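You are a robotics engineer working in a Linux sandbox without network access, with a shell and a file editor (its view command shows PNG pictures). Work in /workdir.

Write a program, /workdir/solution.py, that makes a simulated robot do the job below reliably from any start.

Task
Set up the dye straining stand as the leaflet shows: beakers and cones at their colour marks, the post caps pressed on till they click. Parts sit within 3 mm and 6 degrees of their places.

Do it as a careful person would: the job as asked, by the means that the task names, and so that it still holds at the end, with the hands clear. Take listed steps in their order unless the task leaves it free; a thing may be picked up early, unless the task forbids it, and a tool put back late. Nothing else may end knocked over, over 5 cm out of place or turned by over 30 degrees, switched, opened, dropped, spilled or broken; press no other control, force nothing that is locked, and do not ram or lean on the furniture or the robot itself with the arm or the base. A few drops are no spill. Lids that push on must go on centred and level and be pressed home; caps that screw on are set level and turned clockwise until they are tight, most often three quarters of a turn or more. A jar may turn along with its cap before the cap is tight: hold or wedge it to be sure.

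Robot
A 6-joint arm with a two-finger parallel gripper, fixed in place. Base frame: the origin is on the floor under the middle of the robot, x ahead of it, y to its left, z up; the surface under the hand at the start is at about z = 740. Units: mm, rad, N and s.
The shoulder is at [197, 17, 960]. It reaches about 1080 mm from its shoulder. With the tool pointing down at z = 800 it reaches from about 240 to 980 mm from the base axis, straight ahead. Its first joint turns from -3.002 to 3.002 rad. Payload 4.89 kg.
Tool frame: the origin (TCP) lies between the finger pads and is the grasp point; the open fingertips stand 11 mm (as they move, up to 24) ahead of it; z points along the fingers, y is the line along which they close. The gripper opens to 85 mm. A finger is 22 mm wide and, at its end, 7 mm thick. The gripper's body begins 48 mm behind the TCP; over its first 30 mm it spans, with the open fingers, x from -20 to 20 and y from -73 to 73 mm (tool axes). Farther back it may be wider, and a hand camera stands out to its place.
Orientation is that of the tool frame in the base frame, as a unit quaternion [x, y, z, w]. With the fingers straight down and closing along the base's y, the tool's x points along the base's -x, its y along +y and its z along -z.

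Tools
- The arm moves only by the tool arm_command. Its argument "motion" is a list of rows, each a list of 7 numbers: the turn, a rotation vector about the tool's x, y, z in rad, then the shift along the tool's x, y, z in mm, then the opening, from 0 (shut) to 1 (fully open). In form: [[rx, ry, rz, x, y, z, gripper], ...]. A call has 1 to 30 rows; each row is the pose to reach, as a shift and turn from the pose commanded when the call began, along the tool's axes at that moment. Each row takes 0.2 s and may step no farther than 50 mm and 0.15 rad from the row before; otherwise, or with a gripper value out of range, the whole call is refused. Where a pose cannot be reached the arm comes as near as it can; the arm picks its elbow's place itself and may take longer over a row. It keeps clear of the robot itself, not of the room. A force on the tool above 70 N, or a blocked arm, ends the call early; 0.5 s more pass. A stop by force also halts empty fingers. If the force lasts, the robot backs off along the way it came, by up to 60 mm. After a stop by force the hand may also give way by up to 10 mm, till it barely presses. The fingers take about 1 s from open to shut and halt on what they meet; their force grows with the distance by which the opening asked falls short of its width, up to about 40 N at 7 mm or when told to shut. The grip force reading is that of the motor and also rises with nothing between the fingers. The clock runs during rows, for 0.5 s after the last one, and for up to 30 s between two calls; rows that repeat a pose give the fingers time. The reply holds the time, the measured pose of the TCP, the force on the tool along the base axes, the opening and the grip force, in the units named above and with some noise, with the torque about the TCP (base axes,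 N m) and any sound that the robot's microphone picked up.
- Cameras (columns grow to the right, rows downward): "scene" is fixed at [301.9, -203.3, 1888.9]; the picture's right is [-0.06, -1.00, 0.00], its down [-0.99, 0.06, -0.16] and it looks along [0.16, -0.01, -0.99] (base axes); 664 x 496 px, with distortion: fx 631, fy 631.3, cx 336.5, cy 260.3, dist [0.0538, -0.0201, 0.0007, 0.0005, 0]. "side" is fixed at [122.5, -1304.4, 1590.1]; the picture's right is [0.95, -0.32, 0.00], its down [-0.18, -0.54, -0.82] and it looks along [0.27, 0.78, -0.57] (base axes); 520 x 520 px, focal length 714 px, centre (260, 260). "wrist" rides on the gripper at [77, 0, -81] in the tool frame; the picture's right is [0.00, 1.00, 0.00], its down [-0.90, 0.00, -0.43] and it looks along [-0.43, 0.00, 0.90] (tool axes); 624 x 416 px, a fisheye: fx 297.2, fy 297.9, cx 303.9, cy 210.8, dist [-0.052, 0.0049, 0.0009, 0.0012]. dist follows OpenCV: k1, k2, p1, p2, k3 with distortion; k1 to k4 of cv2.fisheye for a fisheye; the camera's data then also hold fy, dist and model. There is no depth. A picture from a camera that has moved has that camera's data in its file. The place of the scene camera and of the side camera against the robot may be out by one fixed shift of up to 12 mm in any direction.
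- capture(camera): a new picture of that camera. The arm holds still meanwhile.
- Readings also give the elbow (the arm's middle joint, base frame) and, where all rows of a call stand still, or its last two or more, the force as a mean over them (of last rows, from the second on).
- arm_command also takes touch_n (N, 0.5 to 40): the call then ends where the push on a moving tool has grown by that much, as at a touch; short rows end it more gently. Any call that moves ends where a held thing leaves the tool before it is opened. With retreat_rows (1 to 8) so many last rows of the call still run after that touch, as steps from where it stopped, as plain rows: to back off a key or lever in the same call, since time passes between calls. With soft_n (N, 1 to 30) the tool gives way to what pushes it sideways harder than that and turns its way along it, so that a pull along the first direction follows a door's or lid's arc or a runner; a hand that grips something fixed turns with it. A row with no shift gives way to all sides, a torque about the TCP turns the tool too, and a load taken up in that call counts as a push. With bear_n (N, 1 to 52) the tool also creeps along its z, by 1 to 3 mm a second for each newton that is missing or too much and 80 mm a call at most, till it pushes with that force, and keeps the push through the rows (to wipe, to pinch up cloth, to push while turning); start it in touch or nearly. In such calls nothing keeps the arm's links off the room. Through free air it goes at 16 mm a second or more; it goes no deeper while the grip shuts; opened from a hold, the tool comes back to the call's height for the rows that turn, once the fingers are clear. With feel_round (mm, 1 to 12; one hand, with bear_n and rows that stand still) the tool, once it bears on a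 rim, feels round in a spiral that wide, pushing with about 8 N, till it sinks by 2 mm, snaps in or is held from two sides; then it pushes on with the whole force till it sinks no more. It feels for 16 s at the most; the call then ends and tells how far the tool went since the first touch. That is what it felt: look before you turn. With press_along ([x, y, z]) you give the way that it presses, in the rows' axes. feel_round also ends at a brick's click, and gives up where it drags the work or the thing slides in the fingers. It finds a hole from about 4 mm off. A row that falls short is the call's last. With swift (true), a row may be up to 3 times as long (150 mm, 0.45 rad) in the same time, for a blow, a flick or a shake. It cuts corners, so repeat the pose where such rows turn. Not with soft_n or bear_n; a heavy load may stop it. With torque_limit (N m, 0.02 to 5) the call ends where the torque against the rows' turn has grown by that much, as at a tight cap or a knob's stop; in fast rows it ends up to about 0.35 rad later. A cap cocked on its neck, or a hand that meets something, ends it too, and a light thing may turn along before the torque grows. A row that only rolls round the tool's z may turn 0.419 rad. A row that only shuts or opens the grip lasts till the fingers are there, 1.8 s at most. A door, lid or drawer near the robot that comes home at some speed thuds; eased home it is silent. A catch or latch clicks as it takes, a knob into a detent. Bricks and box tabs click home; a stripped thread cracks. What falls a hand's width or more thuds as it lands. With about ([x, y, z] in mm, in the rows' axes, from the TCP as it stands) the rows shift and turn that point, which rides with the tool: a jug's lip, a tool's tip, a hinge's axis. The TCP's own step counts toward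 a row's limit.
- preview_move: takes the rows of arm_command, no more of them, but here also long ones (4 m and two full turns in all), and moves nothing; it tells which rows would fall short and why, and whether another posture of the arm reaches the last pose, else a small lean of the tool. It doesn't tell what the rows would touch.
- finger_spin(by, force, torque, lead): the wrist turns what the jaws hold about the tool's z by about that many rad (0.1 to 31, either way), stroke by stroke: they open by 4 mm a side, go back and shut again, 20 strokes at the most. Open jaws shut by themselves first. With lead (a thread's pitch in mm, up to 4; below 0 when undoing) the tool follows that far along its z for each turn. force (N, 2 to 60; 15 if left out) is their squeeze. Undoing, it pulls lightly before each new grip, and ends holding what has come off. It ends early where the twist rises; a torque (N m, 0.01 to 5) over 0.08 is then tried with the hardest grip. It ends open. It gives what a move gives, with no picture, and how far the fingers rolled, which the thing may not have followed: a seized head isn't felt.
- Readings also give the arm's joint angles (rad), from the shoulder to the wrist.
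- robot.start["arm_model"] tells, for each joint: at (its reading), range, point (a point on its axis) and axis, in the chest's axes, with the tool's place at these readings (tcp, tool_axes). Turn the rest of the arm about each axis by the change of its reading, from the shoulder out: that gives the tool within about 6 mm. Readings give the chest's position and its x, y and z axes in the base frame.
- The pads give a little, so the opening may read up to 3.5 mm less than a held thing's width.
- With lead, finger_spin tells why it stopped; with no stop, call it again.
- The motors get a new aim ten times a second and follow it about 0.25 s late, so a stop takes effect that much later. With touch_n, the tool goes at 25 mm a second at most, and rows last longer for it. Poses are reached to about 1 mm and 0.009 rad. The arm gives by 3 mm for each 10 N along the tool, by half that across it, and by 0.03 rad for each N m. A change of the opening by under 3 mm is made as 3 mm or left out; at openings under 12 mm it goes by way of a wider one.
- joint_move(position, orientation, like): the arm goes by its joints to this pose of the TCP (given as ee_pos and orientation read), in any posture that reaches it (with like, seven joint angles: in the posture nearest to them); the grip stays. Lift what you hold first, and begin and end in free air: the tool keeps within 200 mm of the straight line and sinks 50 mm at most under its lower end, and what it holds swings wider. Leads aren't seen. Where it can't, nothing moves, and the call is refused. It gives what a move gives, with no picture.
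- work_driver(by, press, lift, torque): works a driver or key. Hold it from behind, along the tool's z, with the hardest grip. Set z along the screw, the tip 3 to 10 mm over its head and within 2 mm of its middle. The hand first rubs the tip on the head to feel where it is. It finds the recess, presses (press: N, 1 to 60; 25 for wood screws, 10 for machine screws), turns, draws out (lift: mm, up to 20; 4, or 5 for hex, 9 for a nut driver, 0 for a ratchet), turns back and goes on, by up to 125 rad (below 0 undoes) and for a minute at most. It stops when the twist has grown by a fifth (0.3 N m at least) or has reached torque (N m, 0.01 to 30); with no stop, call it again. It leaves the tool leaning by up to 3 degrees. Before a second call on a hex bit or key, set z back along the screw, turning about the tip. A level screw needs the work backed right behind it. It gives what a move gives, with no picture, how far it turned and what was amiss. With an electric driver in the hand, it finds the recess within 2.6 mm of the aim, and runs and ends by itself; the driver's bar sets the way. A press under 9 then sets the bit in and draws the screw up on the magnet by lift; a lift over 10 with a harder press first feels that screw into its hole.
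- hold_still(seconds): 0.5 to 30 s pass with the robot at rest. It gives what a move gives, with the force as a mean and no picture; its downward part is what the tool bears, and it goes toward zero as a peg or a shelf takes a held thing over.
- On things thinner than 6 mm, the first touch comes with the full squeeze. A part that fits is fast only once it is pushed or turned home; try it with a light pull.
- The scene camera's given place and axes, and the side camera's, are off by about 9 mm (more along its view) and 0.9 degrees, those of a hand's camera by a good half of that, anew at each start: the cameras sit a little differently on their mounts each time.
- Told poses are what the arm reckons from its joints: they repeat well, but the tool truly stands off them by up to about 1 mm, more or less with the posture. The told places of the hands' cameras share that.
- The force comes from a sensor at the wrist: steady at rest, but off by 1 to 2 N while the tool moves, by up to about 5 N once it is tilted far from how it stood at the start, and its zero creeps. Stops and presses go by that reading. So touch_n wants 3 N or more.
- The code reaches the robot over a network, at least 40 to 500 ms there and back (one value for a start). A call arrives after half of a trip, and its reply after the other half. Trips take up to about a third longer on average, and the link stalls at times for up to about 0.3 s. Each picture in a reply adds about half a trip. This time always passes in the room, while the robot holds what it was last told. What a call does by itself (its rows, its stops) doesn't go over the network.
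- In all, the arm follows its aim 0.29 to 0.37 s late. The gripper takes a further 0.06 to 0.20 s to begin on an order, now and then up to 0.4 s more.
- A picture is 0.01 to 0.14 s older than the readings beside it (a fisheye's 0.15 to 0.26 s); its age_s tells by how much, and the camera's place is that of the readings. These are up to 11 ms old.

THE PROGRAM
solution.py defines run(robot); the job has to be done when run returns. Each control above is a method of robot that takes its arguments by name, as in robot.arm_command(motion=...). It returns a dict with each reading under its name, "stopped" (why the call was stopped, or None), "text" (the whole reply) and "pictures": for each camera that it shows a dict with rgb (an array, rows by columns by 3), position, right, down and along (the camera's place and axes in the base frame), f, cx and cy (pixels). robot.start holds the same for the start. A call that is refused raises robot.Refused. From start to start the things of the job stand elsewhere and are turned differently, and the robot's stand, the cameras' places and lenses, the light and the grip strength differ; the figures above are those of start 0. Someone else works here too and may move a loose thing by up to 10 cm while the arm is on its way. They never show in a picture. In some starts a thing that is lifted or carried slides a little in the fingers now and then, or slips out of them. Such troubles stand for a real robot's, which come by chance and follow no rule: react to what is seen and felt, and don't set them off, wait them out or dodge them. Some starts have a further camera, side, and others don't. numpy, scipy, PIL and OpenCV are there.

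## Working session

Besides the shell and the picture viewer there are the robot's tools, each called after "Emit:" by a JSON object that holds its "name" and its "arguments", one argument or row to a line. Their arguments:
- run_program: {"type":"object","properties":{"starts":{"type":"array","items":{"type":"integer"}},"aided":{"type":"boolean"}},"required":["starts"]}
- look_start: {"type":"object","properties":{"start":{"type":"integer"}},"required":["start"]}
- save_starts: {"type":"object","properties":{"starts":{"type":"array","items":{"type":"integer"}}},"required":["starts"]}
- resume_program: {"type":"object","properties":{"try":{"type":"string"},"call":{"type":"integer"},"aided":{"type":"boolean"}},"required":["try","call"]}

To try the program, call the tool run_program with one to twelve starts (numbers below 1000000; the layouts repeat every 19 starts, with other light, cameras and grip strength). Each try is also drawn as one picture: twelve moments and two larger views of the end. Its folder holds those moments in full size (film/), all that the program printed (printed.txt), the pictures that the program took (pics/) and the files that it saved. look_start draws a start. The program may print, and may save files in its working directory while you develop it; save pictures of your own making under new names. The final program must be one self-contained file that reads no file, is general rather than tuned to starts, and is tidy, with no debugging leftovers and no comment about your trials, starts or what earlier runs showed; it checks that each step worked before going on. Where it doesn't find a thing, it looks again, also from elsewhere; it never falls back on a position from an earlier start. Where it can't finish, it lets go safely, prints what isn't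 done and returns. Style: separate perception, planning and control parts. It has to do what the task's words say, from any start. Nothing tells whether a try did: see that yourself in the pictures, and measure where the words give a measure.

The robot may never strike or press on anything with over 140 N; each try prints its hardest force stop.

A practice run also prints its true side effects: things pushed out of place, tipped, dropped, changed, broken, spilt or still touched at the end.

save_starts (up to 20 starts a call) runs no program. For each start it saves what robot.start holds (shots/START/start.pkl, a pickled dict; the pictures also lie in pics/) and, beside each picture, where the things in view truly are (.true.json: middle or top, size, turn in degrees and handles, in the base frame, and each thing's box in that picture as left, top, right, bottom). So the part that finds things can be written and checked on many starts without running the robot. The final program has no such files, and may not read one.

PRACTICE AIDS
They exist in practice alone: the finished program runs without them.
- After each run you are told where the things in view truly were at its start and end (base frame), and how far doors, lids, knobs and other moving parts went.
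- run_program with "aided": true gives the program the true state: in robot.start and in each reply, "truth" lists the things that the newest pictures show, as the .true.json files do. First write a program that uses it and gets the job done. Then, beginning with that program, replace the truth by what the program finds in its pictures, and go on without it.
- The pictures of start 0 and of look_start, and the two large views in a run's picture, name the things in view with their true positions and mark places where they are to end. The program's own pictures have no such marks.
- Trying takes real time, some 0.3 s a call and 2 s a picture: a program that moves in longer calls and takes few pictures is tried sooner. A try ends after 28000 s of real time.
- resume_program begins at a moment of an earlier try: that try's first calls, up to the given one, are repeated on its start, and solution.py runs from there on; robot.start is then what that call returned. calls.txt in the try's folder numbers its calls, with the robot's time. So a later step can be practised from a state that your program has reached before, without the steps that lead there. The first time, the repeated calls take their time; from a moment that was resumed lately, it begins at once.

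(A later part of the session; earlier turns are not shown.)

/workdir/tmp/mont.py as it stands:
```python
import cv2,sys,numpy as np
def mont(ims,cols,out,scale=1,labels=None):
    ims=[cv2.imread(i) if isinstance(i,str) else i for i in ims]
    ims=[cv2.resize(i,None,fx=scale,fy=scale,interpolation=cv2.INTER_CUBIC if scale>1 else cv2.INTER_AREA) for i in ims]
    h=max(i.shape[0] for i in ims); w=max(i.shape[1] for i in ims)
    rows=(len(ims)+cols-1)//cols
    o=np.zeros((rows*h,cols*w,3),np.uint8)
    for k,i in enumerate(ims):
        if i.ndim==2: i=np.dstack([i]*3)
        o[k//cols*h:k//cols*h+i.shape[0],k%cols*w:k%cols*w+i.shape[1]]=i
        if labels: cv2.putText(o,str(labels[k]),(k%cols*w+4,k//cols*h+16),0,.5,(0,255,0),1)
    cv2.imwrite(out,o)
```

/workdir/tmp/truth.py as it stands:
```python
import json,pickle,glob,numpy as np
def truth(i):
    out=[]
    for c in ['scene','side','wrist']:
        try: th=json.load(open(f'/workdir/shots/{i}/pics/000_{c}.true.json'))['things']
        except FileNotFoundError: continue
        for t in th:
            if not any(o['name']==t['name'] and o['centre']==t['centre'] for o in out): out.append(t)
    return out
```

Emit:
{"name": "run_program", "arguments": {
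  "starts": [107,108,109,110,111,112,113,114,115,116,117,118]
}}

```text
start 107: the program ran to its end; ended at 775 s after 437 calls; force stops 0; side effects: none; picture: runs/029_start107/film.png
truly, at the start (base frame, mm): stand base middle [580.0, -390.0, 765.0], turned -90.0 degrees; well plate middle [461.0, -5.0, 755.0], turned -86.0 degrees; bridge middle [445.0, -390.0, 755.0], turned -90.0 degrees; square post middle [650.0, -10.0, 816.0], turned -90.0 degrees; square post middle [650.0, -90.0, 816.0], turned -90.0 degrees; yellow beaker middle [577.0, -44.0, 778.0], turned 32.0 degrees; yellow filter cone middle [645.0, -769.0, 789.0], turned -90.0 degrees; mesh sieve middle [561.0, -606.0, 759.0], turned 74.0 degrees; pink beaker middle [589.0, -127.0, 778.0], turned -40.0 degrees; pink filter cone middle [645.0, -621.0, 789.0], turned -90.0 degrees; mesh sieve middle [535.0, -688.0, 759.0], turned -90.0 degrees; teal beaker middle [566.0, 58.0, 774.0], turned 141.0 degrees; teal filter cone middle [645.0, -695.0, 789.0], turned -90.0 degrees; mesh sieve middle [491.0, -800.0, 759.0], turned -88.0 degrees; pestle middle [624.0, -195.0, 795.0], turned -133.0 degrees; post cap middle [420.0, -609.0, 758.0], turned -174.0 degrees
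truly, at the end (base frame, mm): stand base middle [580.0, -390.0, 765.0], turned -90.0 degrees; well plate middle [598.0, -390.0, 777.0], turned -90.0 degrees; bridge middle [599.0, -391.0, 872.0], turned -90.0 degrees; square post middle [599.0, -518.0, 822.0], turned 180.0 degrees; square post middle [599.0, -262.0, 822.0], turned -90.0 degrees; yellow beaker middle [599.0, -316.0, 800.0], turned -13.0 degrees; yellow filter cone middle [599.0, -317.0, 860.0], turned -75.0 degrees; mesh sieve middle [599.0, -317.0, 895.0], turned 13.0 degrees; pink beaker middle [598.0, -391.0, 800.0], turned -56.0 degrees; pink filter cone middle [599.0, -391.0, 860.0], turned -76.0 degrees; mesh sieve middle [599.0, -391.0, 895.0], turned -79.0 degrees; teal beaker middle [598.0, -464.0, 800.0], turned -9.0 degrees; teal filter cone middle [599.0, -464.0, 860.0], turned -75.0 degrees; mesh sieve middle [599.0, -464.0, 895.0], turned -127.0 degrees; pestle middle [544.0, -508.0, 801.0], turned -61.0 degrees; post cap middle [599.0, -262.0, 887.0], turned -145.0 degrees
Setback: the sieve slipped out of the fingers.
The stand is set up.

start 108: the program ran to its end; ended at 799 s after 423 calls; force stops 0; side effects: none; picture: runs/029_start108/film.png
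truly, at the start (base frame, mm): stand base middle [530.0, -240.0, 765.0], turned -90.0 degrees; well plate middle [395.0, 65.0, 755.0], turned -90.0 degrees; bridge middle [395.0, -240.0, 755.0], turned -90.0 degrees; square post middle [600.0, 140.0, 816.0], turned -90.0 degrees; square post middle [600.0, 60.0, 816.0], turned -90.0 degrees; yellow beaker middle [473.0, 62.0, 778.0], turned -148.0 degrees; yellow filter cone middle [595.0, -619.0, 789.0], turned -90.0 degrees; mesh sieve middle [485.0, -452.0, 759.0], turned -90.0 degrees; pink beaker middle [478.0, -44.0, 778.0], turned 120.0 degrees; pink filter cone middle [595.0, -471.0, 789.0], turned -90.0 degrees; mesh sieve middle [485.0, -538.0, 759.0], turned -90.0 degrees; teal beaker middle [495.0, 145.0, 778.0], turned -90.0 degrees; teal filter cone middle [595.0, -545.0, 789.0], turned -90.0 degrees; mesh sieve middle [464.0, -637.0, 759.0], turned -72.0 degrees; pestle middle [565.0, -29.0, 795.0], turned 52.0 degrees; post cap middle [395.0, -480.0, 758.0], turned -90.0 degrees
truly, at the end (base frame, mm): stand base middle [530.0, -240.0, 765.0], turned -90.0 degrees; well plate middle [548.0, -240.0, 777.0], turned 90.0 degrees; bridge middle [548.0, -240.0, 872.0], turned -90.0 degrees; square post middle [548.0, -368.0, 822.0], turned 180.0 degrees; square post middle [548.0, -112.0, 822.0], turned -90.0 degrees; yellow beaker middle [549.0, -167.0, 800.0], turned 167.0 degrees; yellow filter cone middle [549.0, -166.0, 860.0], turned -76.0 degrees; mesh sieve middle [549.0, -166.0, 895.0], turned -60.0 degrees; pink beaker middle [548.0, -240.0, 800.0], turned 104.0 degrees; pink filter cone middle [549.0, -240.0, 860.0], turned -90.0 degrees; mesh sieve middle [549.0, -240.0, 895.0],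 turned -75.0 degrees; teal beaker middle [549.0, -315.0, 800.0], turned -150.0 degrees; teal filter cone middle [548.0, -314.0, 860.0], turned -78.0 degrees; mesh sieve middle [548.0, -314.0, 895.0], turned -41.0 degrees; pestle middle [494.0, -358.0, 801.0], turned 97.0 degrees; post cap middle [548.0, -112.0, 887.0], turned -59.0 degrees
Setback: the post slipped out of the fingers.
The stand is set up.

start 109: the program ran to its end; ended at 716 s after 521 calls; force stops 0; side effects: none; picture: runs/029_start109/film.png
truly, at the start (base frame, mm): stand base middle [421.0, -242.0, 765.0], turned -89.0 degrees; well plate middle [244.0, 83.0, 755.0], turned 79.0 degrees; bridge middle [286.0, -246.0, 755.0], turned -89.0 degrees; square post middle [481.0, 139.0, 816.0], turned -89.0 degrees; square post middle [483.0, 59.0, 816.0], turned -89.0 degrees; yellow beaker middle [378.0, 60.0, 778.0], turned -89.0 degrees; yellow filter cone middle [495.0, -620.0, 789.0], turned -89.0 degrees; mesh sieve middle [376.0, -469.0, 759.0], turned -1.0 degrees; pink beaker middle [395.0, -45.0, 778.0], turned 46.0 degrees; pink filter cone middle [492.0, -472.0, 789.0], turned -89.0 degrees; mesh sieve middle [362.0, -549.0, 759.0], turned -169.0 degrees; teal beaker middle [354.0, 144.0, 778.0], turned 12.0 degrees; teal filter cone middle [493.0, -546.0, 789.0], turned -89.0 degrees; mesh sieve middle [336.0, -641.0, 759.0], turned 54.0 degrees; pestle middle [485.0, -26.0, 795.0], turned -89.0 degrees; post cap middle [268.0, -479.0, 758.0], turned 118.0 degrees
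truly, at the end (base frame, mm): stand base middle [421.0, -243.0, 765.0], turned -89.0 degrees; well plate middle [439.0, -242.0, 777.0], turned -88.0 degrees; bridge middle [439.0, -243.0, 872.0], turned -89.0 degrees; square post middle [442.0, -370.0, 822.0], turned -179.0 degrees; square post middle [435.0, -114.0, 822.0], turned -89.0 degrees; yellow beaker middle [437.0, -169.0, 800.0], turned -28.0 degrees; yellow filter cone middle [437.0, -169.0, 860.0], turned -74.0 degrees; mesh sieve middle [437.0, -168.0, 895.0], turned 30.0 degrees; pink beaker middle [439.0, -242.0, 800.0], turned 31.0 degrees; pink filter cone middle [439.0, -243.0, 860.0], turned -73.0 degrees; mesh sieve middle [440.0, -242.0, 895.0], turned -139.0 degrees; teal beaker middle [441.0, -317.0, 800.0], turned 57.0 degrees; teal filter cone middle [441.0, -316.0, 860.0], turned -88.0 degrees; mesh sieve middle [441.0, -316.0, 895.0], turned 69.0 degrees; pestle middle [387.0, -362.0, 801.0], turned -74.0 degrees; post cap middle [435.0, -114.0, 887.0], turned -167.0 degrees
The stand is set up.

start 110: the program ran to its end; ended at 777 s after 446 calls; force stops 0; side effects: none; picture: runs/029_start110/film.png
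truly, at the start (base frame, mm): stand base middle [430.0, -190.0, 765.0], turned -90.0 degrees; well plate middle [283.0, 151.0, 755.0], turned -99.0 degrees; bridge middle [295.0, -190.0, 755.0], turned -90.0 degrees; square post middle [500.0, 190.0, 816.0], turned -90.0 degrees; square post middle [500.0, 110.0, 816.0], turned -90.0 degrees; yellow beaker middle [424.0, 114.0, 778.0], turned -100.0 degrees; yellow filter cone middle [495.0, -569.0, 789.0], turned -90.0 degrees; mesh sieve middle [415.0, -413.0, 759.0], turned 1.0 degrees; pink beaker middle [431.0, 24.0, 778.0], turned 128.0 degrees; pink filter cone middle [495.0, -421.0, 789.0], turned -90.0 degrees; mesh sieve middle [385.0, -488.0, 759.0], turned -90.0 degrees; teal beaker middle [412.0, 220.0, 778.0], turned -143.0 degrees; teal filter cone middle [495.0, -495.0, 789.0], turned -90.0 degrees; mesh sieve middle [391.0, -586.0, 759.0], turned 104.0 degrees; pestle middle [523.0, -136.0, 795.0], turned 148.0 degrees; post cap middle [251.0, -426.0, 758.0], turned -78.0 degrees
truly, at the end (base frame, mm): stand base middle [430.0, -190.0, 765.0], turned -90.0 degrees; well plate middle [448.0, -190.0, 777.0], turned 90.0 degrees; bridge middle [449.0, -190.0, 872.0], turned -90.0 degrees; square post middle [448.0, -318.0, 822.0], turned 180.0 degrees; square post middle [448.0, -62.0, 822.0], turned -90.0 degrees; yellow beaker middle [448.0, -116.0, 800.0], turned -160.0 degrees; yellow filter cone middle [449.0, -116.0, 860.0], turned -75.0 degrees; mesh sieve middle [449.0, -116.0, 895.0], turned -132.0 degrees; pink beaker middle [448.0, -190.0, 800.0], turned 113.0 degrees; pink filter cone middle [449.0, -190.0, 860.0], turned -75.0 degrees; mesh sieve middle [449.0, -190.0, 895.0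], turned -75.0 degrees; teal beaker middle [448.0, -264.0, 800.0], turned 143.0 degrees; teal filter cone middle [449.0, -264.0, 860.0], turned -75.0 degrees; mesh sieve middle [448.0, -264.0, 895.0], turned 104.0 degrees; pestle middle [394.0, -307.0, 801.0], turned -17.0 degrees; post cap middle [448.0, -62.0, 887.0], turned 13.0 degrees
The stand is set up.

start 111: the program ran to its end; ended at 872 s after 474 calls; force stops 0; side effects: none; picture: runs/029_start111/film.png
truly, at the start (base frame, mm): stand base middle [584.0, -194.0, 765.0], turned -91.0 degrees; well plate middle [423.0, 193.0, 755.0], turned 79.0 degrees; bridge middle [429.0, -111.0, 755.0], turned -94.0 degrees; square post middle [659.0, 185.0, 816.0], turned -91.0 degrees; square post middle [658.0, 105.0, 816.0], turned -91.0 degrees; yellow beaker middle [570.0, 128.0, 778.0], turned -178.0 degrees; yellow filter cone middle [643.0, -574.0, 789.0], turned -91.0 degrees; mesh sieve middle [536.0, -405.0, 759.0], turned -91.0 degrees; pink beaker middle [565.0, 7.0, 778.0], turned 105.0 degrees; pink filter cone middle [645.0, -426.0, 789.0], turned -91.0 degrees; mesh sieve middle [542.0, -557.0, 759.0], turned -88.0 degrees; teal beaker middle [547.0, 250.0, 775.0], turned -123.0 degrees; teal filter cone middle [644.0, -500.0, 789.0], turned -91.0 degrees; mesh sieve middle [463.0, -608.0, 759.0], turned 69.0 degrees; pestle middle [651.0, 61.0, 795.0], turned 175.0 degrees; post cap middle [360.0, -396.0, 749.0], turned 103.0 degrees
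truly, at the end (base frame, mm): stand base middle [584.0, -194.0, 765.0], turned -91.0 degrees; well plate middle [602.0, -194.0, 777.0], turned -91.0 degrees; bridge middle [602.0, -195.0, 872.0], turned -91.0 degrees; square post middle [600.0, -322.0, 822.0], turned -91.0 degrees; square post middle [604.0, -66.0, 822.0], turned -1.0 degrees; yellow beaker middle [602.0, -120.0, 800.0], turned 123.0 degrees; yellow filter cone middle [603.0, -120.0, 860.0], turned -76.0 degrees; mesh sieve middle [603.0, -120.0, 895.0], turned -61.0 degrees; pink beaker middle [602.0, -195.0, 800.0], turned 91.0 degrees; pink filter cone middle [602.0, -195.0, 860.0], turned -91.0 degrees; mesh sieve middle [602.0, -195.0, 895.0], turned -103.0 degrees; teal beaker middle [600.0, -268.0, 800.0], turned 88.0 degrees; teal filter cone middle [601.0, -268.0, 860.0], turned -91.0 degrees; mesh sieve middle [600.0, -268.0, 895.0], turned 84.0 degrees; pestle middle [546.0, -311.0, 801.0], turned 175.0 degrees; post cap middle [600.0, -322.0, 887.0], turned -7.0 degrees
The stand is set up.

start 112: the program ran to its end; ended at 833 s after 385 calls; force stops 0; side effects: none; picture: runs/029_start112/film.png
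truly, at the start (base frame, mm): stand base middle [530.0, -290.0, 765.0], turned -90.0 degrees; well plate middle [395.0, 15.0, 755.0], turned -90.0 degrees; bridge middle [395.0, -290.0, 755.0], turned -90.0 degrees; square post middle [600.0, 90.0, 816.0], turned -90.0 degrees; square post middle [600.0, 10.0, 816.0], turned -90.0 degrees; yellow beaker middle [471.0, 1.0, 778.0], turned 32.0 degrees; yellow filter cone middle [595.0, -669.0, 789.0], turned -90.0 degrees; mesh sieve middle [485.0, -502.0, 759.0], turned -90.0 degrees; pink beaker middle [495.0, -69.0, 778.0], turned -90.0 degrees; pink filter cone middle [595.0, -521.0, 789.0], turned -90.0 degrees; mesh sieve middle [464.0, -615.0, 759.0], turned 2.0 degrees; teal beaker middle [542.0, 80.0, 778.0], turned -21.0 degrees; teal filter cone middle [595.0, -595.0, 789.0], turned -90.0 degrees; mesh sieve middle [451.0, -707.0, 759.0], turned 167.0 degrees; pestle middle [577.0, -55.0, 795.0], turned 85.0 degrees; post cap middle [374.0, -487.0, 758.0], turned 2.0 degrees
truly, at the end (base frame, mm): stand base middle [530.0, -290.0, 765.0], turned -90.0 degrees; well plate middle [549.0, -290.0, 777.0], turned -90.0 degrees; bridge middle [549.0, -290.0, 872.0], turned -90.0 degrees; square post middle [549.0, -418.0, 822.0], turned 180.0 degrees; square post middle [548.0, -162.0, 822.0], turned -90.0 degrees; yellow beaker middle [548.0, -216.0, 800.0], turned -12.0 degrees; yellow filter cone middle [549.0, -216.0, 860.0], turned -76.0 degrees; mesh sieve middle [549.0, -215.0, 895.0], turned -75.0 degrees; pink beaker middle [549.0, -290.0, 800.0], turned -105.0 degrees; pink filter cone middle [548.0, -290.0, 860.0], turned -76.0 degrees; mesh sieve middle [549.0, -291.0, 895.0], turned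 17.0 degrees; teal beaker middle [549.0, -364.0, 800.0], turned -81.0 degrees; teal filter cone middle [549.0, -364.0, 860.0], turned -75.0 degrees; mesh sieve middle [549.0, -364.0, 895.0], turned -162.0 degrees; pestle middle [495.0, -407.0, 801.0], turned 100.0 degrees; post cap middle [548.0, -162.0, 887.0], turned 77.0 degrees
The stand is set up.

start 113: the program ran to its end; ended at 755 s after 421 calls; force stops 0; side effects: none; picture: runs/029_start113/film.png
truly, at the start (base frame, mm): stand base middle [580.0, -190.0, 765.0], turned -90.0 degrees; well plate middle [431.0, 173.0, 755.0], turned -118.0 degrees; bridge middle [445.0, -190.0, 755.0], turned -90.0 degrees; square post middle [650.0, 190.0, 816.0], turned -90.0 degrees; square post middle [650.0, 110.0, 816.0], turned -90.0 degrees; yellow beaker middle [558.0, 106.0, 778.0], turned -89.0 degrees; yellow filter cone middle [645.0, -569.0, 789.0], turned -90.0 degrees; mesh sieve middle [455.0, -386.0, 759.0], turned -122.0 degrees; pink beaker middle [545.0, 31.0, 778.0], turned -90.0 degrees; pink filter cone middle [645.0, -421.0, 789.0], turned -90.0 degrees; mesh sieve middle [560.0, -457.0, 759.0], turned -55.0 degrees; teal beaker middle [589.0, 239.0, 778.0], turned -122.0 degrees; teal filter cone middle [645.0, -495.0, 789.0], turned -90.0 degrees; mesh sieve middle [551.0, -569.0, 759.0], turned -117.0 degrees; pestle middle [635.0, 60.0, 795.0], turned -47.0 degrees; post cap middle [424.0, -476.0, 758.0], turned -62.0 degrees
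truly, at the end (base frame, mm): stand base middle [580.0, -190.0, 765.0], turned -90.0 degrees; well plate middle [598.0, -190.0, 777.0], turned 90.0 degrees; bridge middle [598.0, -190.0, 872.0], turned -90.0 degrees; square post middle [598.0, -318.0, 822.0], turned -90.0 degrees; square post middle [598.0, -62.0, 822.0], turned -90.0 degrees; yellow beaker middle [598.0, -117.0, 800.0], turned 178.0 degrees; yellow filter cone middle [599.0, -116.0, 860.0], turned -75.0 degrees; mesh sieve middle [599.0, -116.0, 895.0], turned -110.0 degrees; pink beaker middle [599.0, -190.0, 800.0], turned -121.0 degrees; pink filter cone middle [599.0, -190.0, 860.0], turned -90.0 degrees; mesh sieve middle [599.0, -191.0, 895.0], turned -85.0 degrees; teal beaker middle [598.0, -264.0, 800.0], turned 163.0 degrees; teal filter cone middle [599.0, -264.0, 860.0], turned -90.0 degrees; mesh sieve middle [599.0, -264.0, 895.0], turned -131.0 degrees; pestle middle [544.0, -307.0, 801.0], turned -47.0 degrees; post cap middle [598.0, -62.0, 887.0], turned -48.0 degrees
Setback: the sieve slipped out of the fingers.
The stand is set up.

start 114: the program ran to its end; ended at 732 s after 438 calls; force stops 0; side effects: none; picture: runs/029_start114/film.png
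truly, at the start (base frame, mm): stand base middle [483.0, -240.0, 765.0], turned -90.0 degrees; well plate middle [316.0, 166.0, 755.0], turned -86.0 degrees; bridge middle [348.0, -240.0, 755.0], turned -90.0 degrees; square post middle [551.0, 140.0, 816.0], turned -90.0 degrees; square post middle [551.0, 60.0, 816.0], turned -90.0 degrees; yellow beaker middle [446.0, 63.0, 778.0], turned -90.0 degrees; yellow filter cone middle [549.0, -619.0, 789.0], turned -90.0 degrees; mesh sieve middle [458.0, -445.0, 759.0], turned 30.0 degrees; pink beaker middle [450.0, -54.0, 778.0], turned -90.0 degrees; pink filter cone middle [548.0, -471.0, 789.0], turned -90.0 degrees; mesh sieve middle [439.0, -538.0, 759.0], turned -90.0 degrees; teal beaker middle [427.0, 207.0, 774.0], turned 119.0 degrees; teal filter cone middle [549.0, -545.0, 789.0], turned -90.0 degrees; mesh sieve middle [361.0, -659.0, 759.0], turned 112.0 degrees; pestle middle [559.0, -41.0, 795.0], turned 25.0 degrees; post cap middle [322.0, -475.0, 758.0], turned -180.0 degrees
truly, at the end (base frame, mm): stand base middle [483.0, -240.0, 765.0], turned -90.0 degrees; well plate middle [501.0, -240.0, 777.0], turned 90.0 degrees; bridge middle [501.0, -240.0, 872.0], turned -90.0 degrees; square post middle [501.0, -368.0, 822.0], turned -180.0 degrees; square post middle [500.0, -112.0, 822.0], turned -90.0 degrees; yellow beaker middle [501.0, -166.0, 800.0], turned -136.0 degrees; yellow filter cone middle [501.0, -166.0, 860.0], turned -75.0 degrees; mesh sieve middle [500.0, -166.0, 895.0], turned -15.0 degrees; pink beaker middle [500.0, -240.0, 800.0], turned -104.0 degrees; pink filter cone middle [501.0, -240.0, 860.0], turned -74.0 degrees; mesh sieve middle [501.0, -239.0, 895.0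], turned -75.0 degrees; teal beaker middle [501.0, -314.0, 800.0], turned -32.0 degrees; teal filter cone middle [501.0, -313.0, 860.0], turned -75.0 degrees; mesh sieve middle [501.0, -314.0, 895.0], turned 142.0 degrees; pestle middle [447.0, -358.0, 801.0], turned 10.0 degrees; post cap middle [500.0, -112.0, 887.0], turned -105.0 degrees
The stand is set up.

start 115: the program ran to its end; ended at 841 s after 457 calls; force stops 0; side effects: none; picture: runs/029_start115/film.png
truly, at the start (base frame, mm): stand base middle [430.0, -240.0, 765.0], turned -90.0 degrees; well plate middle [331.0, 59.0, 755.0], turned 101.0 degrees; bridge middle [274.0, -227.0, 755.0], turned 102.0 degrees; square post middle [500.0, 140.0, 816.0], turned -90.0 degrees; square post middle [500.0, 60.0, 816.0], turned -90.0 degrees; yellow beaker middle [447.0, 60.0, 778.0], turned 74.0 degrees; yellow filter cone middle [495.0, -619.0, 789.0], turned -90.0 degrees; mesh sieve middle [407.0, -457.0, 759.0], turned -45.0 degrees; pink beaker middle [422.0, -17.0, 778.0], turned -7.0 degrees; pink filter cone middle [495.0, -471.0, 789.0], turned -90.0 degrees; mesh sieve middle [409.0, -556.0, 759.0], turned -22.0 degrees; teal beaker middle [435.0, 181.0, 778.0], turned -74.0 degrees; teal filter cone middle [495.0, -545.0, 789.0], turned -90.0 degrees; mesh sieve middle [398.0, -658.0, 759.0], turned 31.0 degrees; pestle middle [483.0, -57.0, 795.0], turned -80.0 degrees; post cap middle [262.0, -528.0, 758.0], turned -90.0 degrees
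truly, at the end (base frame, mm): stand base middle [430.0, -240.0, 765.0], turned -90.0 degrees; well plate middle [449.0, -240.0, 777.0], turned 90.0 degrees; bridge middle [448.0, -241.0, 872.0], turned 90.0 degrees; square post middle [449.0, -112.0, 822.0], turned -90.0 degrees; yellow beaker middle [448.0, -166.0, 800.0], turned 30.0 degrees; yellow filter cone middle [449.0, -166.0, 860.0], turned -76.0 degrees; mesh sieve middle [449.0, -165.0, 895.0], turned -105.0 degrees; pink beaker middle [449.0, -240.0, 800.0], turned -21.0 degrees; pink filter cone middle [449.0, -240.0, 860.0], turned -76.0 degrees; mesh sieve middle [449.0, -240.0, 895.0], turned -52.0 degrees; teal beaker middle [449.0, -314.0, 800.0], turned -135.0 degrees; teal filter cone middle [448.0, -314.0, 860.0], turned -90.0 degrees; mesh sieve middle [449.0, -314.0, 895.0], turned 1.0 degrees; pestle middle [395.0, -358.0, 801.0], turned -5.0 degrees; post cap middle [449.0, -112.0, 887.0], turned 45.0 degrees; post cap middle [448.0, -368.0, 887.0], turned -59.0 degrees
The stand is set up.

start 116: the program ran to its end; ended at 1017 s after 517 calls; force stops 0; side effects: none; picture: runs/029_start116/film.png
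truly, at the start (base frame, mm): stand base middle [530.0, -240.0, 765.0], turned -90.0 degrees; well plate middle [360.0, 54.0, 755.0], turned -110.0 degrees; bridge middle [358.0, -215.0, 755.0], turned -98.0 degrees; square post middle [600.0, 140.0, 816.0], turned -90.0 degrees; square post middle [600.0, 60.0, 816.0], turned -90.0 degrees; yellow beaker middle [495.0, 63.0, 778.0], turned -90.0 degrees; yellow filter cone middle [595.0, -619.0, 789.0], turned -90.0 degrees; mesh sieve middle [443.0, -436.0, 759.0], turned -80.0 degrees; pink beaker middle [531.0, -22.0, 778.0], turned 141.0 degrees; pink filter cone middle [595.0, -471.0, 789.0], turned -90.0 degrees; mesh sieve middle [498.0, -521.0, 759.0], turned -139.0 degrees; teal beaker middle [543.0, 135.0, 778.0], turned -46.0 degrees; teal filter cone middle [595.0, -545.0, 789.0], turned -90.0 degrees; mesh sieve middle [427.0, -638.0, 759.0], turned 111.0 degrees; pestle middle [594.0, 7.0, 795.0], turned 81.0 degrees; post cap middle [355.0, -529.0, 758.0], turned -107.0 degrees
truly, at the end (base frame, mm): stand base middle [530.0, -240.0, 765.0], turned -90.0 degrees; well plate middle [548.0, -240.0, 777.0], turned 90.0 degrees; bridge middle [548.0, -240.0, 872.0], turned -90.0 degrees; square post middle [549.0, -368.0, 822.0], turned 180.0 degrees; square post middle [548.0, -112.0, 822.0], turned -90.0 degrees; yellow beaker middle [548.0, -166.0, 800.0], turned -135.0 degrees; yellow filter cone middle [549.0, -166.0, 860.0], turned -75.0 degrees; mesh sieve middle [549.0, -166.0, 895.0], turned -158.0 degrees; pink beaker middle [548.0, -240.0, 800.0], turned 126.0 degrees; pink filter cone middle [548.0, -240.0, 860.0], turned -90.0 degrees; mesh sieve middle [548.0, -240.0, 895.0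], turned -154.0 degrees; teal beaker middle [549.0, -314.0, 800.0], turned -106.0 degrees; teal filter cone middle [549.0, -314.0, 860.0], turned -75.0 degrees; mesh sieve middle [549.0, -314.0, 895.0], turned 142.0 degrees; pestle middle [494.0, -358.0, 801.0], turned 96.0 degrees; post cap middle [548.0, -112.0, 887.0], turned -33.0 degrees
Setback: the second post would not go into its place.
Setback: the fingers did not close on the sieve.
The stand is set up.

start 117: the program ran to its end; ended at 789 s after 461 calls; force stops 0; side effects: none; picture: runs/029_start117/film.png
truly, at the start (base frame, mm): stand base middle [430.0, -390.0, 765.0], turned -90.0 degrees; well plate middle [295.0, -85.0, 755.0], turned -90.0 degrees; bridge middle [277.0, -446.0, 755.0], turned -100.0 degrees; square post middle [500.0, -10.0, 816.0], turned -90.0 degrees; square post middle [500.0, -90.0, 816.0], turned -90.0 degrees; yellow beaker middle [395.0, -87.0, 778.0], turned -90.0 degrees; yellow filter cone middle [495.0, -769.0, 789.0], turned -90.0 degrees; mesh sieve middle [385.0, -602.0, 759.0], turned -90.0 degrees; pink beaker middle [480.0, -160.0, 778.0], turned -172.0 degrees; pink filter cone middle [495.0, -621.0, 789.0], turned -90.0 degrees; mesh sieve middle [407.0, -771.0, 759.0], turned 70.0 degrees; teal beaker middle [395.0, -5.0, 778.0], turned -90.0 degrees; teal filter cone middle [495.0, -695.0, 789.0], turned -90.0 degrees; mesh sieve middle [313.0, -777.0, 759.0], turned -100.0 degrees; pestle middle [524.0, -225.0, 795.0], turned -33.0 degrees; post cap middle [295.0, -630.0, 758.0], turned -90.0 degrees
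truly, at the end (base frame, mm): stand base middle [430.0, -390.0, 765.0], turned -90.0 degrees; well plate middle [448.0, -390.0, 777.0], turned -90.0 degrees; bridge middle [448.0, -391.0, 872.0], turned -90.0 degrees; square post middle [448.0, -518.0, 822.0], turned 180.0 degrees; square post middle [448.0, -262.0, 822.0], turned 180.0 degrees; yellow beaker middle [448.0, -317.0, 800.0], turned -105.0 degrees; yellow filter cone middle [449.0, -317.0, 860.0], turned -74.0 degrees; mesh sieve middle [449.0, -316.0, 895.0], turned -90.0 degrees; pink beaker middle [448.0, -390.0, 800.0], turned 173.0 degrees; pink filter cone middle [449.0, -391.0, 860.0], turned -91.0 degrees; mesh sieve middle [448.0, -390.0, 895.0], turned 24.0 degrees; teal beaker middle [448.0, -464.0, 800.0], turned -46.0 degrees; teal filter cone middle [449.0, -464.0, 860.0], turned -90.0 degrees; mesh sieve middle [448.0, -464.0, 895.0], turned -86.0 degrees; pestle middle [394.0, -507.0, 801.0], turned -33.0 degrees; post cap middle [448.0, -262.0, 887.0], turned -15.0 degrees
The stand is set up.

start 118: the program ran to its end; ended at 781 s after 436 calls; force stops 0; side effects: none; picture: runs/029_start118/film.png
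truly, at the start (base frame, mm): stand base middle [480.0, -290.0, 765.0], turned -90.0 degrees; well plate middle [334.0, -23.0, 755.0], turned -97.0 degrees; bridge middle [345.0, -290.0, 755.0], turned -90.0 degrees; square post middle [550.0, 90.0, 816.0], turned -90.0 degrees; square post middle [550.0, 10.0, 816.0], turned -90.0 degrees; yellow beaker middle [420.0, 1.0, 778.0], turned -160.0 degrees; yellow filter cone middle [545.0, -669.0, 789.0], turned -90.0 degrees; mesh sieve middle [415.0, -514.0, 759.0], turned -96.0 degrees; pink beaker middle [504.0, -54.0, 778.0], turned -176.0 degrees; pink filter cone middle [545.0, -521.0, 789.0], turned -90.0 degrees; mesh sieve middle [435.0, -588.0, 759.0], turned -90.0 degrees; teal beaker middle [492.0, 89.0, 778.0], turned -62.0 degrees; teal filter cone middle [545.0, -595.0, 789.0], turned -90.0 degrees; mesh sieve middle [372.0, -685.0, 759.0], turned -25.0 degrees; pestle middle [571.0, -116.0, 795.0], turned 18.0 degrees; post cap middle [332.0, -511.0, 758.0], turned 127.0 degrees
truly, at the end (base frame, mm): stand base middle [480.0, -290.0, 765.0], turned -90.0 degrees; well plate middle [498.0, -290.0, 777.0], turned 90.0 degrees; bridge middle [499.0, -290.0, 872.0], turned -90.0 degrees; square post middle [498.0, -418.0, 822.0], turned -180.0 degrees; square post middle [498.0, -162.0, 822.0], turned -90.0 degrees; yellow beaker middle [499.0, -216.0, 800.0], turned 155.0 degrees; yellow filter cone middle [499.0, -216.0, 860.0], turned -75.0 degrees; mesh sieve middle [499.0, -216.0, 895.0], turned -65.0 degrees; pink beaker middle [498.0, -290.0, 800.0], turned 169.0 degrees; pink filter cone middle [499.0, -291.0, 860.0], turned -75.0 degrees; mesh sieve middle [499.0, -291.0, 895.0],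 turned -75.0 degrees; teal beaker middle [498.0, -365.0, 800.0], turned -121.0 degrees; teal filter cone middle [499.0, -365.0, 860.0], turned -90.0 degrees; mesh sieve middle [499.0, -364.0, 895.0], turned -9.0 degrees; pestle middle [445.0, -408.0, 801.0], turned 18.0 degrees; post cap middle [498.0, -162.0, 887.0], turned -159.0 degrees
The stand is set up.
```

View /workdir/runs/029_start116/film.png

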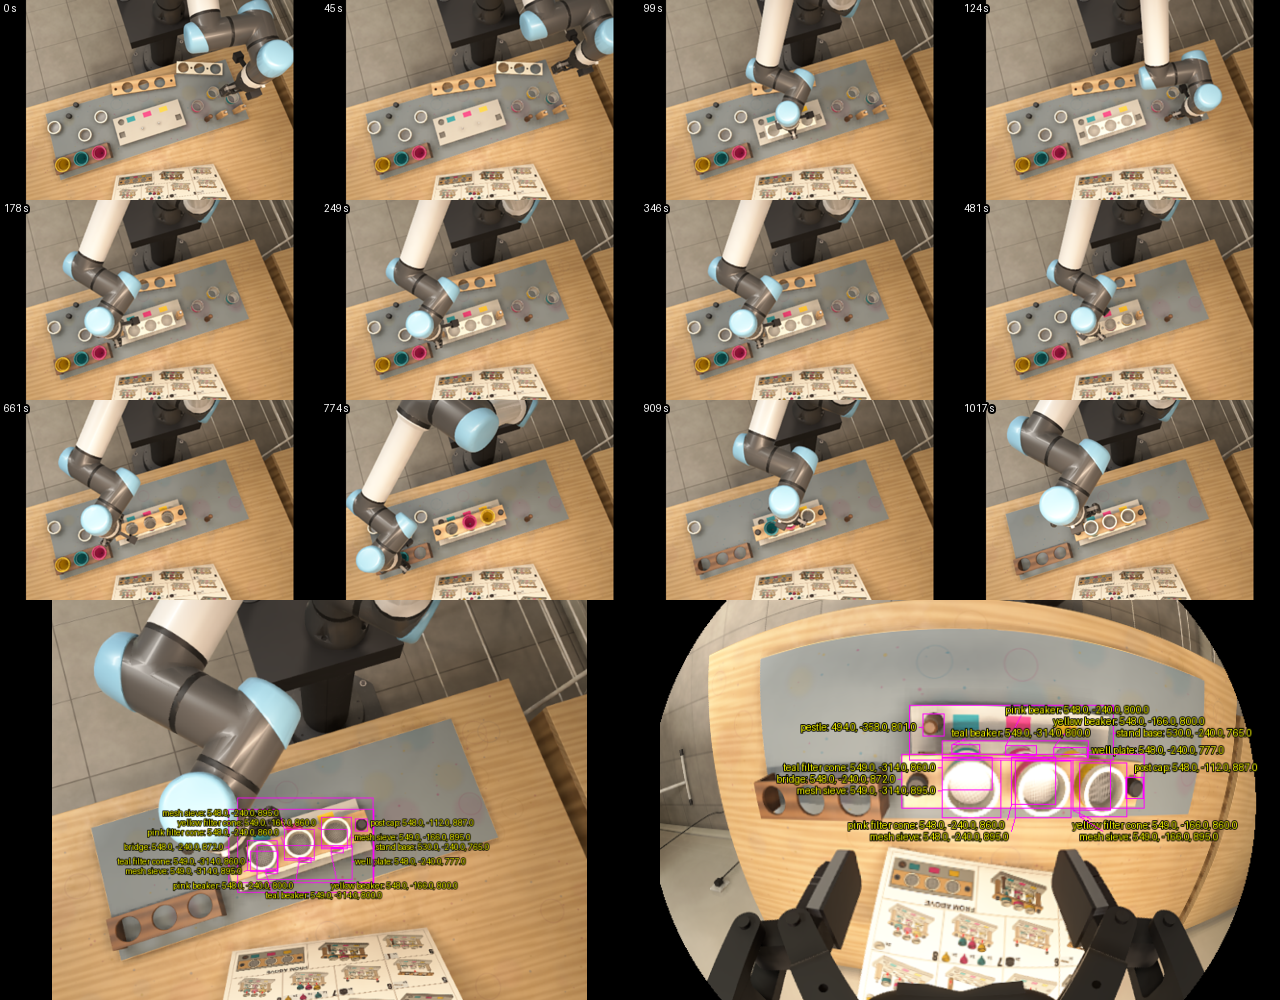

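```bash
cd /workdir; ls runs/029_start116 | head; ls runs/029_start116/pics | wc -l; cat runs/029_start116/printed.txt; sed -n 1,5p runs/029_start116/calls.txt | cut -c1-250; for d in runs/029_*; do echo $d $(grep -ci "snap" $d/calls.txt); done; cat tmp/lib.py; cat tmp/show.py
```

```text
calls.txt
film
film.png
pics
printed.txt
solution.py
312
Setback: the second post would not go into its place.
Setback: the fingers did not close on the sieve.
The stand is set up.
1 1.1 s arm_command
2 4.0 s arm_command
3 4.7 s capture
4 8.4 s arm_command
5 9.0 s capture
runs/029_start107 0
runs/029_start108 0
runs/029_start109 0
runs/029_start110 0
runs/029_start111 0
runs/029_start112 0
runs/029_start113 0
runs/029_start114 0
runs/029_start115 0
runs/029_start116 0
runs/029_start117 0
runs/029_start118 0
import sys,pickle,time,glob
sys.path.insert(0,'/workdir/tmp')
src=''.join(open(f).read() for f in sorted(glob.glob('/workdir/src/*.py')))
open('/workdir/tmp/sol.py','w').write(src)
from sol import *
import sol
from mont import mont
from truth import truth
np.set_printoptions(precision=2,suppress=True,linewidth=170)
def draw(view,bodies,others=(),zoom=1,crop=None,reach=2):
    im=cv2.resize(view.rgb[:,:,::-1],None,fx=zoom,fy=zoom,interpolation=cv2.INTER_CUBIC)
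    for b in bodies:
        t=Trace(b,view,[o for o in others if o is not b])
        if len(t.place)<4: continue
        place,across,scale,off,w=t.match(b.pose,reach)
        for p,o,ww in zip(view.project(place),off,w):
            good=ww/(1+o**4)>.4
            cv2.circle(im,tuple(np.round(((p+.5)*zoom-.5)*8).astype(int)),5,(0,255,0) if good else (0,0,255),-1,cv2.LINE_AA,3)
    if crop is not None:
        c=view.project(crop[0])*zoom; r=int(crop[1]*zoom)
        im=cv2.getRectSubPix(im,(2*r,2*r),tuple(map(float,c)))
    return im
SHAPES={s.name:s for s in [RACK,make_base([CUES[c] for c in COLOURS]),POST,PLATE,BRIDGE,SIEVE,CAP,PESTLE,*BEAKERS.values(),*CONES.values()]}
def rdir(r): return sorted(glob.glob(f'/workdir/runs/*{r}'))[-1]
def load(r,k):
    d=pickle.load(open(f'{rdir(r)}/v/{k:03d}.pkl','rb'))
    cam=d['tool']@NOMINAL_MOUNT
    v=View(dict(position=cam[:3,3],right=cam[:3,0],down=cam[:3,1],along=cam[:3,2],f=d['focal'][0],fy=d['focal'][1],cx=d['centre'][0],cy=d['centre'][1],dist=d['bend'],model='fisheye',rgb=cv2.imdecode(d['rgb'],1)),d['mount'],d['opening'])
    B={n:Body(SHAPES[s],p) for n,(s,p) in d['bodies'].items()}
    H=Body(SHAPES[d['held'][0]],v.tool@d['held'][1]) if d['held'] else None
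    v.mat=Body(MAT,d['mat']) if d['mat'] is not None else None
    return v,B,H
def scene_of(v,B):
    sc=Scene(B['base']); sc.bodies=dict(B); sc.grades={n:SEEN for n in B}; sc.mat=v.mat
    steps={s.name:s for st in leaflet(COLOURS) for s in st}
    sc.seated={n:steps[n] for n in B if n in steps}
    return sc
def state(r,call):
    d=pickle.load(open(f'{rdir(r)}/state{call}.pkl','rb'))
    B={n:Body(SHAPES[s],p) for n,(s,p) in d['bodies'].items()}
    sc=Scene(B['base']); sc.bodies=B; sc.mat=Body(MAT,d['mat']); sc.level=d['level']; sc.table=sc.level-MAT_HEIGHT
    steps={s.name:s for st in leaflet(COLOURS) for s in st}
    sc.seated={n:steps[n] for n in d['seated']}; sc.grades={n:SEEN for n in B}
    kin=Kinematics(d['model'])
    return sc,Planner(kin,sc,lambda a,b:True),steps,d
def P(at): return '(%.1f %.1f %.1f | yaw %.1f tilt %.1f)'%(*at[:3,3],heading(at[:3,0]),angle(at[:3,2],Z))
from lib import *
r=sys.argv[1]; ks=[int(k) for k in sys.argv[2].split(',')]; z=float(sys.argv[3]) if len(sys.argv)>3 else 1; raw=len(sys.argv)>4
ims=[]
for k in ks:
    v,B,H=load(r,k); bs=list(B.values())+([H] if H else [])
    ims.append(draw(v,[] if raw else bs,bs,z)[:,int(50*z):int(560*z)])
mont(ims,min(len(ims),max(1,int(1600/(510*z)))),'/workdir/tmp/a.png',1,ks)
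```

```bash
cd /workdir/runs/029_start116; ls pics | sed -n 1,12p; awk '$2>120 && $2<400' calls.txt | awk '{printf "%s:%s:%s ", $1,$2,substr($4,1,3)}'; echo; ls pics | grep png | tr '\n' ' '; cat pics/$(ls pics | grep json | sed -n 30p); cat /workdir/tmp/mont.py
```

```text
000_scene.json
000_scene.png
000_side.json
000_side.png
000_wrist.json
000_wrist.png
003_wrist.json
003_wrist.png
006_wrist.json
006_wrist.png
008_wrist.json
008_wrist.png
55:124.2:arm 56:126.8:arm 57:127.4:cap 58:129.6:arm 59:134.2:arm 60:134.8:cap 61:137.8:arm 62:138.4:cap 63:140.0:arm 64:141.4:arm 65:145.2:arm 66:145.8:cap 67:147.5:arm 68:149.9:arm 69:151.9:arm 70:152.5:cap 71:155.6:arm 72:156.3:cap 73:158.2:arm 74:162.8:arm 75:165.0:arm 76:165.7:cap 77:167.8:arm 78:168.2:pre 79:175.2:arm 80:178.4:arm 81:179.1:cap 82:182.0:arm 83:182.7:cap 84:184.2:arm 85:185.6:arm 86:189.7:arm 87:190.3:cap 88:193.5:arm 89:194.8:arm 90:195.5:cap 91:197.4:arm 92:198.1:cap 93:199.7:arm 94:200.3:cap 95:201.9:arm 96:203.3:arm 97:206.7:arm 98:207.3:cap 99:209.7:arm 100:211.0:arm 101:211.7:cap 102:213.6:arm 103:214.2:cap 104:215.8:arm 105:217.2:arm 106:219.1:arm 107:219.7:cap 108:221.3:arm 109:221.9:cap 110:223.5:arm 111:224.9:arm 112:226.6:arm 113:227.3:cap 114:228.8:arm 115:229.4:cap 116:231.0:arm 117:232.4:arm 118:236.0:arm 119:236.7:cap 120:239.0:arm 121:240.1:arm 122:240.8:cap 123:242.8:arm 124:243.4:cap 125:245.0:arm 126:245.6:cap 127:247.2:arm 128:248.6:arm 129:250.3:arm 130:250.9:cap 131:252.6:arm 132:253.2:cap 133:254.8:arm 134:255.4:cap 135:257.0:arm 136:258.3:arm 137:259.9:arm 138:260.5:cap 139:261.9:arm 140:263.8:arm 141:264.2:pre 142:271.2:arm 143:274.3:arm 144:275.0:cap 145:277.5:arm 146:279.9:arm 147:281.4:arm 148:283.8:arm 149:284.1:pre 150:288.5:arm 151:289.1:cap 152:289.6:pre 153:292.0:arm 154:292.6:cap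 155:293.2:pre 156:297.2:arm 157:297.9:cap 158:298.4:pre 159:302.6:arm 160:303.2:cap 161:303.7:pre 162:307.9:arm 163:308.6:cap 164:309.1:pre 165:313.2:arm 166:313.9:cap 167:319.3:arm 168:320.0:cap 169:321.9:arm 170:326.5:arm 171:328.9:arm 172:329.6:cap 173:331.7:arm 174:332.2:pre 175:339.1:arm 176:342.3:arm 177:342.9:cap 178:345.9:arm 179:346.6:cap 180:348.2:arm 181:349.5:arm 182:351.7:arm 183:352.4:cap 184:354.7:arm 185:355.9:arm 186:356.6:cap 187:358.9:arm 188:360.1:arm 189:360.7:cap 190:362.5:arm 191:364.8:arm 192:366.6:arm 193:367.3:cap 194:371.6:arm 195:372.3:cap 196:374.2:arm 197:377.6:arm 198:380.0:arm 199:380.7:cap 200:382.8:arm 201:387.9:arm 202:388.5:cap 203:391.5:arm 204:392.1:cap 205:393.7:arm 206:395.1:arm 207:398.4:arm 208:399.0:cap 
000_scene.png 000_side.png 000_wrist.png 003_wrist.png 006_wrist.png 008_wrist.png 011_wrist.png 014_wrist.png 018_wrist.png 021_wrist.png 025_wrist.png 028_wrist.png 032_wrist.png 040_wrist.png 045_wrist.png 051_wrist.png 055_wrist.png 060_wrist.png 065_wrist.png 067_wrist.png 073_wrist.png 077_wrist.png 079_wrist.png 084_wrist.png 089_wrist.png 091_wrist.png 096_wrist.png 103_wrist.png 105_wrist.png 110_wrist.png 113_wrist.png 115_wrist.png 118_wrist.png 122_wrist.png 126_wrist.png 128_wrist.png 132_wrist.png 134_wrist.png 139_wrist.png 141_wrist.png 146_wrist.png 149_wrist.png 151_wrist.png 153_wrist.png 158_wrist.png 160_wrist.png 162_wrist.png 166_wrist.png 173_wrist.png 181_wrist.png 184_wrist.png 188_wrist.png 191_wrist.png 194_wrist.png 198_wrist.png 200_wrist.png 205_wrist.png 210_wrist.png 213_wrist.png 217_wrist.png 220_wrist.png 223_wrist.png 228_wrist.png 230_wrist.png 234_wrist.png 238_wrist.png 240_wrist.png 244_wrist.png 248_wrist.png 250_wrist.png 255_wrist.png 259_wrist.png 261_wrist.png 266_wrist.png 270_wrist.png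 272_wrist.png 277_wrist.png 282_wrist.png 284_wrist.png 289_wrist.png 293_wrist.png 297_wrist.png 301_wrist.png 304_wrist.png 308_wrist.png 312_wrist.png 316_wrist.png 319_wrist.png 323_wrist.png 326_wrist.png 330_wrist.png 333_wrist.png 337_wrist.png 339_wrist.png 343_wrist.png 348_wrist.png 351_wrist.png 355_wrist.png 365_wrist.png 368_wrist.png 372_wrist.png 375_wrist.png 377_wrist.png 381_wrist.png 392_wrist.png 394_wrist.png 398_wrist.png 404_wrist.png 406_wrist.png 410_wrist.png 414_wrist.png 416_wrist.png 420_wrist.png 426_wrist.png 428_wrist.png 432_wrist.png 436_wrist.png 438_wrist.png 443_wrist.png 446_wrist.png 448_wrist.png 452_wrist.png 456_wrist.png 458_wrist.png 465_wrist.png 468_wrist.png 471_wrist.png 474_wrist.png 477_wrist.png 480_wrist.png 482_wrist.png 486_wrist.png 492_wrist.png 494_wrist.png 498_wrist.png 502_wrist.png 504_wrist.png 508_wrist.png 513_wrist.png 515_wrist.png 519_wrist.png 523_wrist.png 525_wrist.png 529_wrist.png 532_wrist.png 534_wrist.png 539_wrist.png 543_wrist.png 545_wrist.png 549_wrist.png 553_wrist.png 555_wrist.png 559_wrist.png 563_wrist.png 567_wrist.png 570_wrist.png {"position": [549.3, -290.7, 935.1], "right": [0.9999, -0.0037, -0.0112], "down": [0.0014, -0.9033, 0.4291], "along": [-0.0117, -0.4291, -0.9032], "f": 297.2, "cx": 303.9, "cy": 210.8, "fy": 297.9, "dist": [-0.052, 0.0049, 0.0009, 0.0012], "model": "fisheye", "age_s": 0.23}import cv2,sys,numpy as np
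def mont(ims,cols,out,scale=1,labels=None):
    ims=[cv2.imread(i) if isinstance(i,str) else i for i in ims]
    ims=[cv2.resize(i,None,fx=scale,fy=scale,interpolation=cv2.INTER_CUBIC if scale>1 else cv2.INTER_AREA) for i in ims]
    h=max(i.shape[0] for i in ims); w=max(i.shape[1] for i in ims)
    rows=(len(ims)+cols-1)//cols
    o=np.zeros((rows*h,cols*w,3),np.uint8)
    for k,i in enumerate(ims):
        if i.ndim==2: i=np.dstack([i]*3)
        o[k//cols*h:k//cols*h+i.shape[0],k%cols*w:k%cols*w+i.shape[1]]=i
        if labels: cv2.putText(o,str(labels[k]),(k%cols*w+4,k//cols*h+16),0,.5,(0,255,0),1)
    cv2.imwrite(out,o)
```

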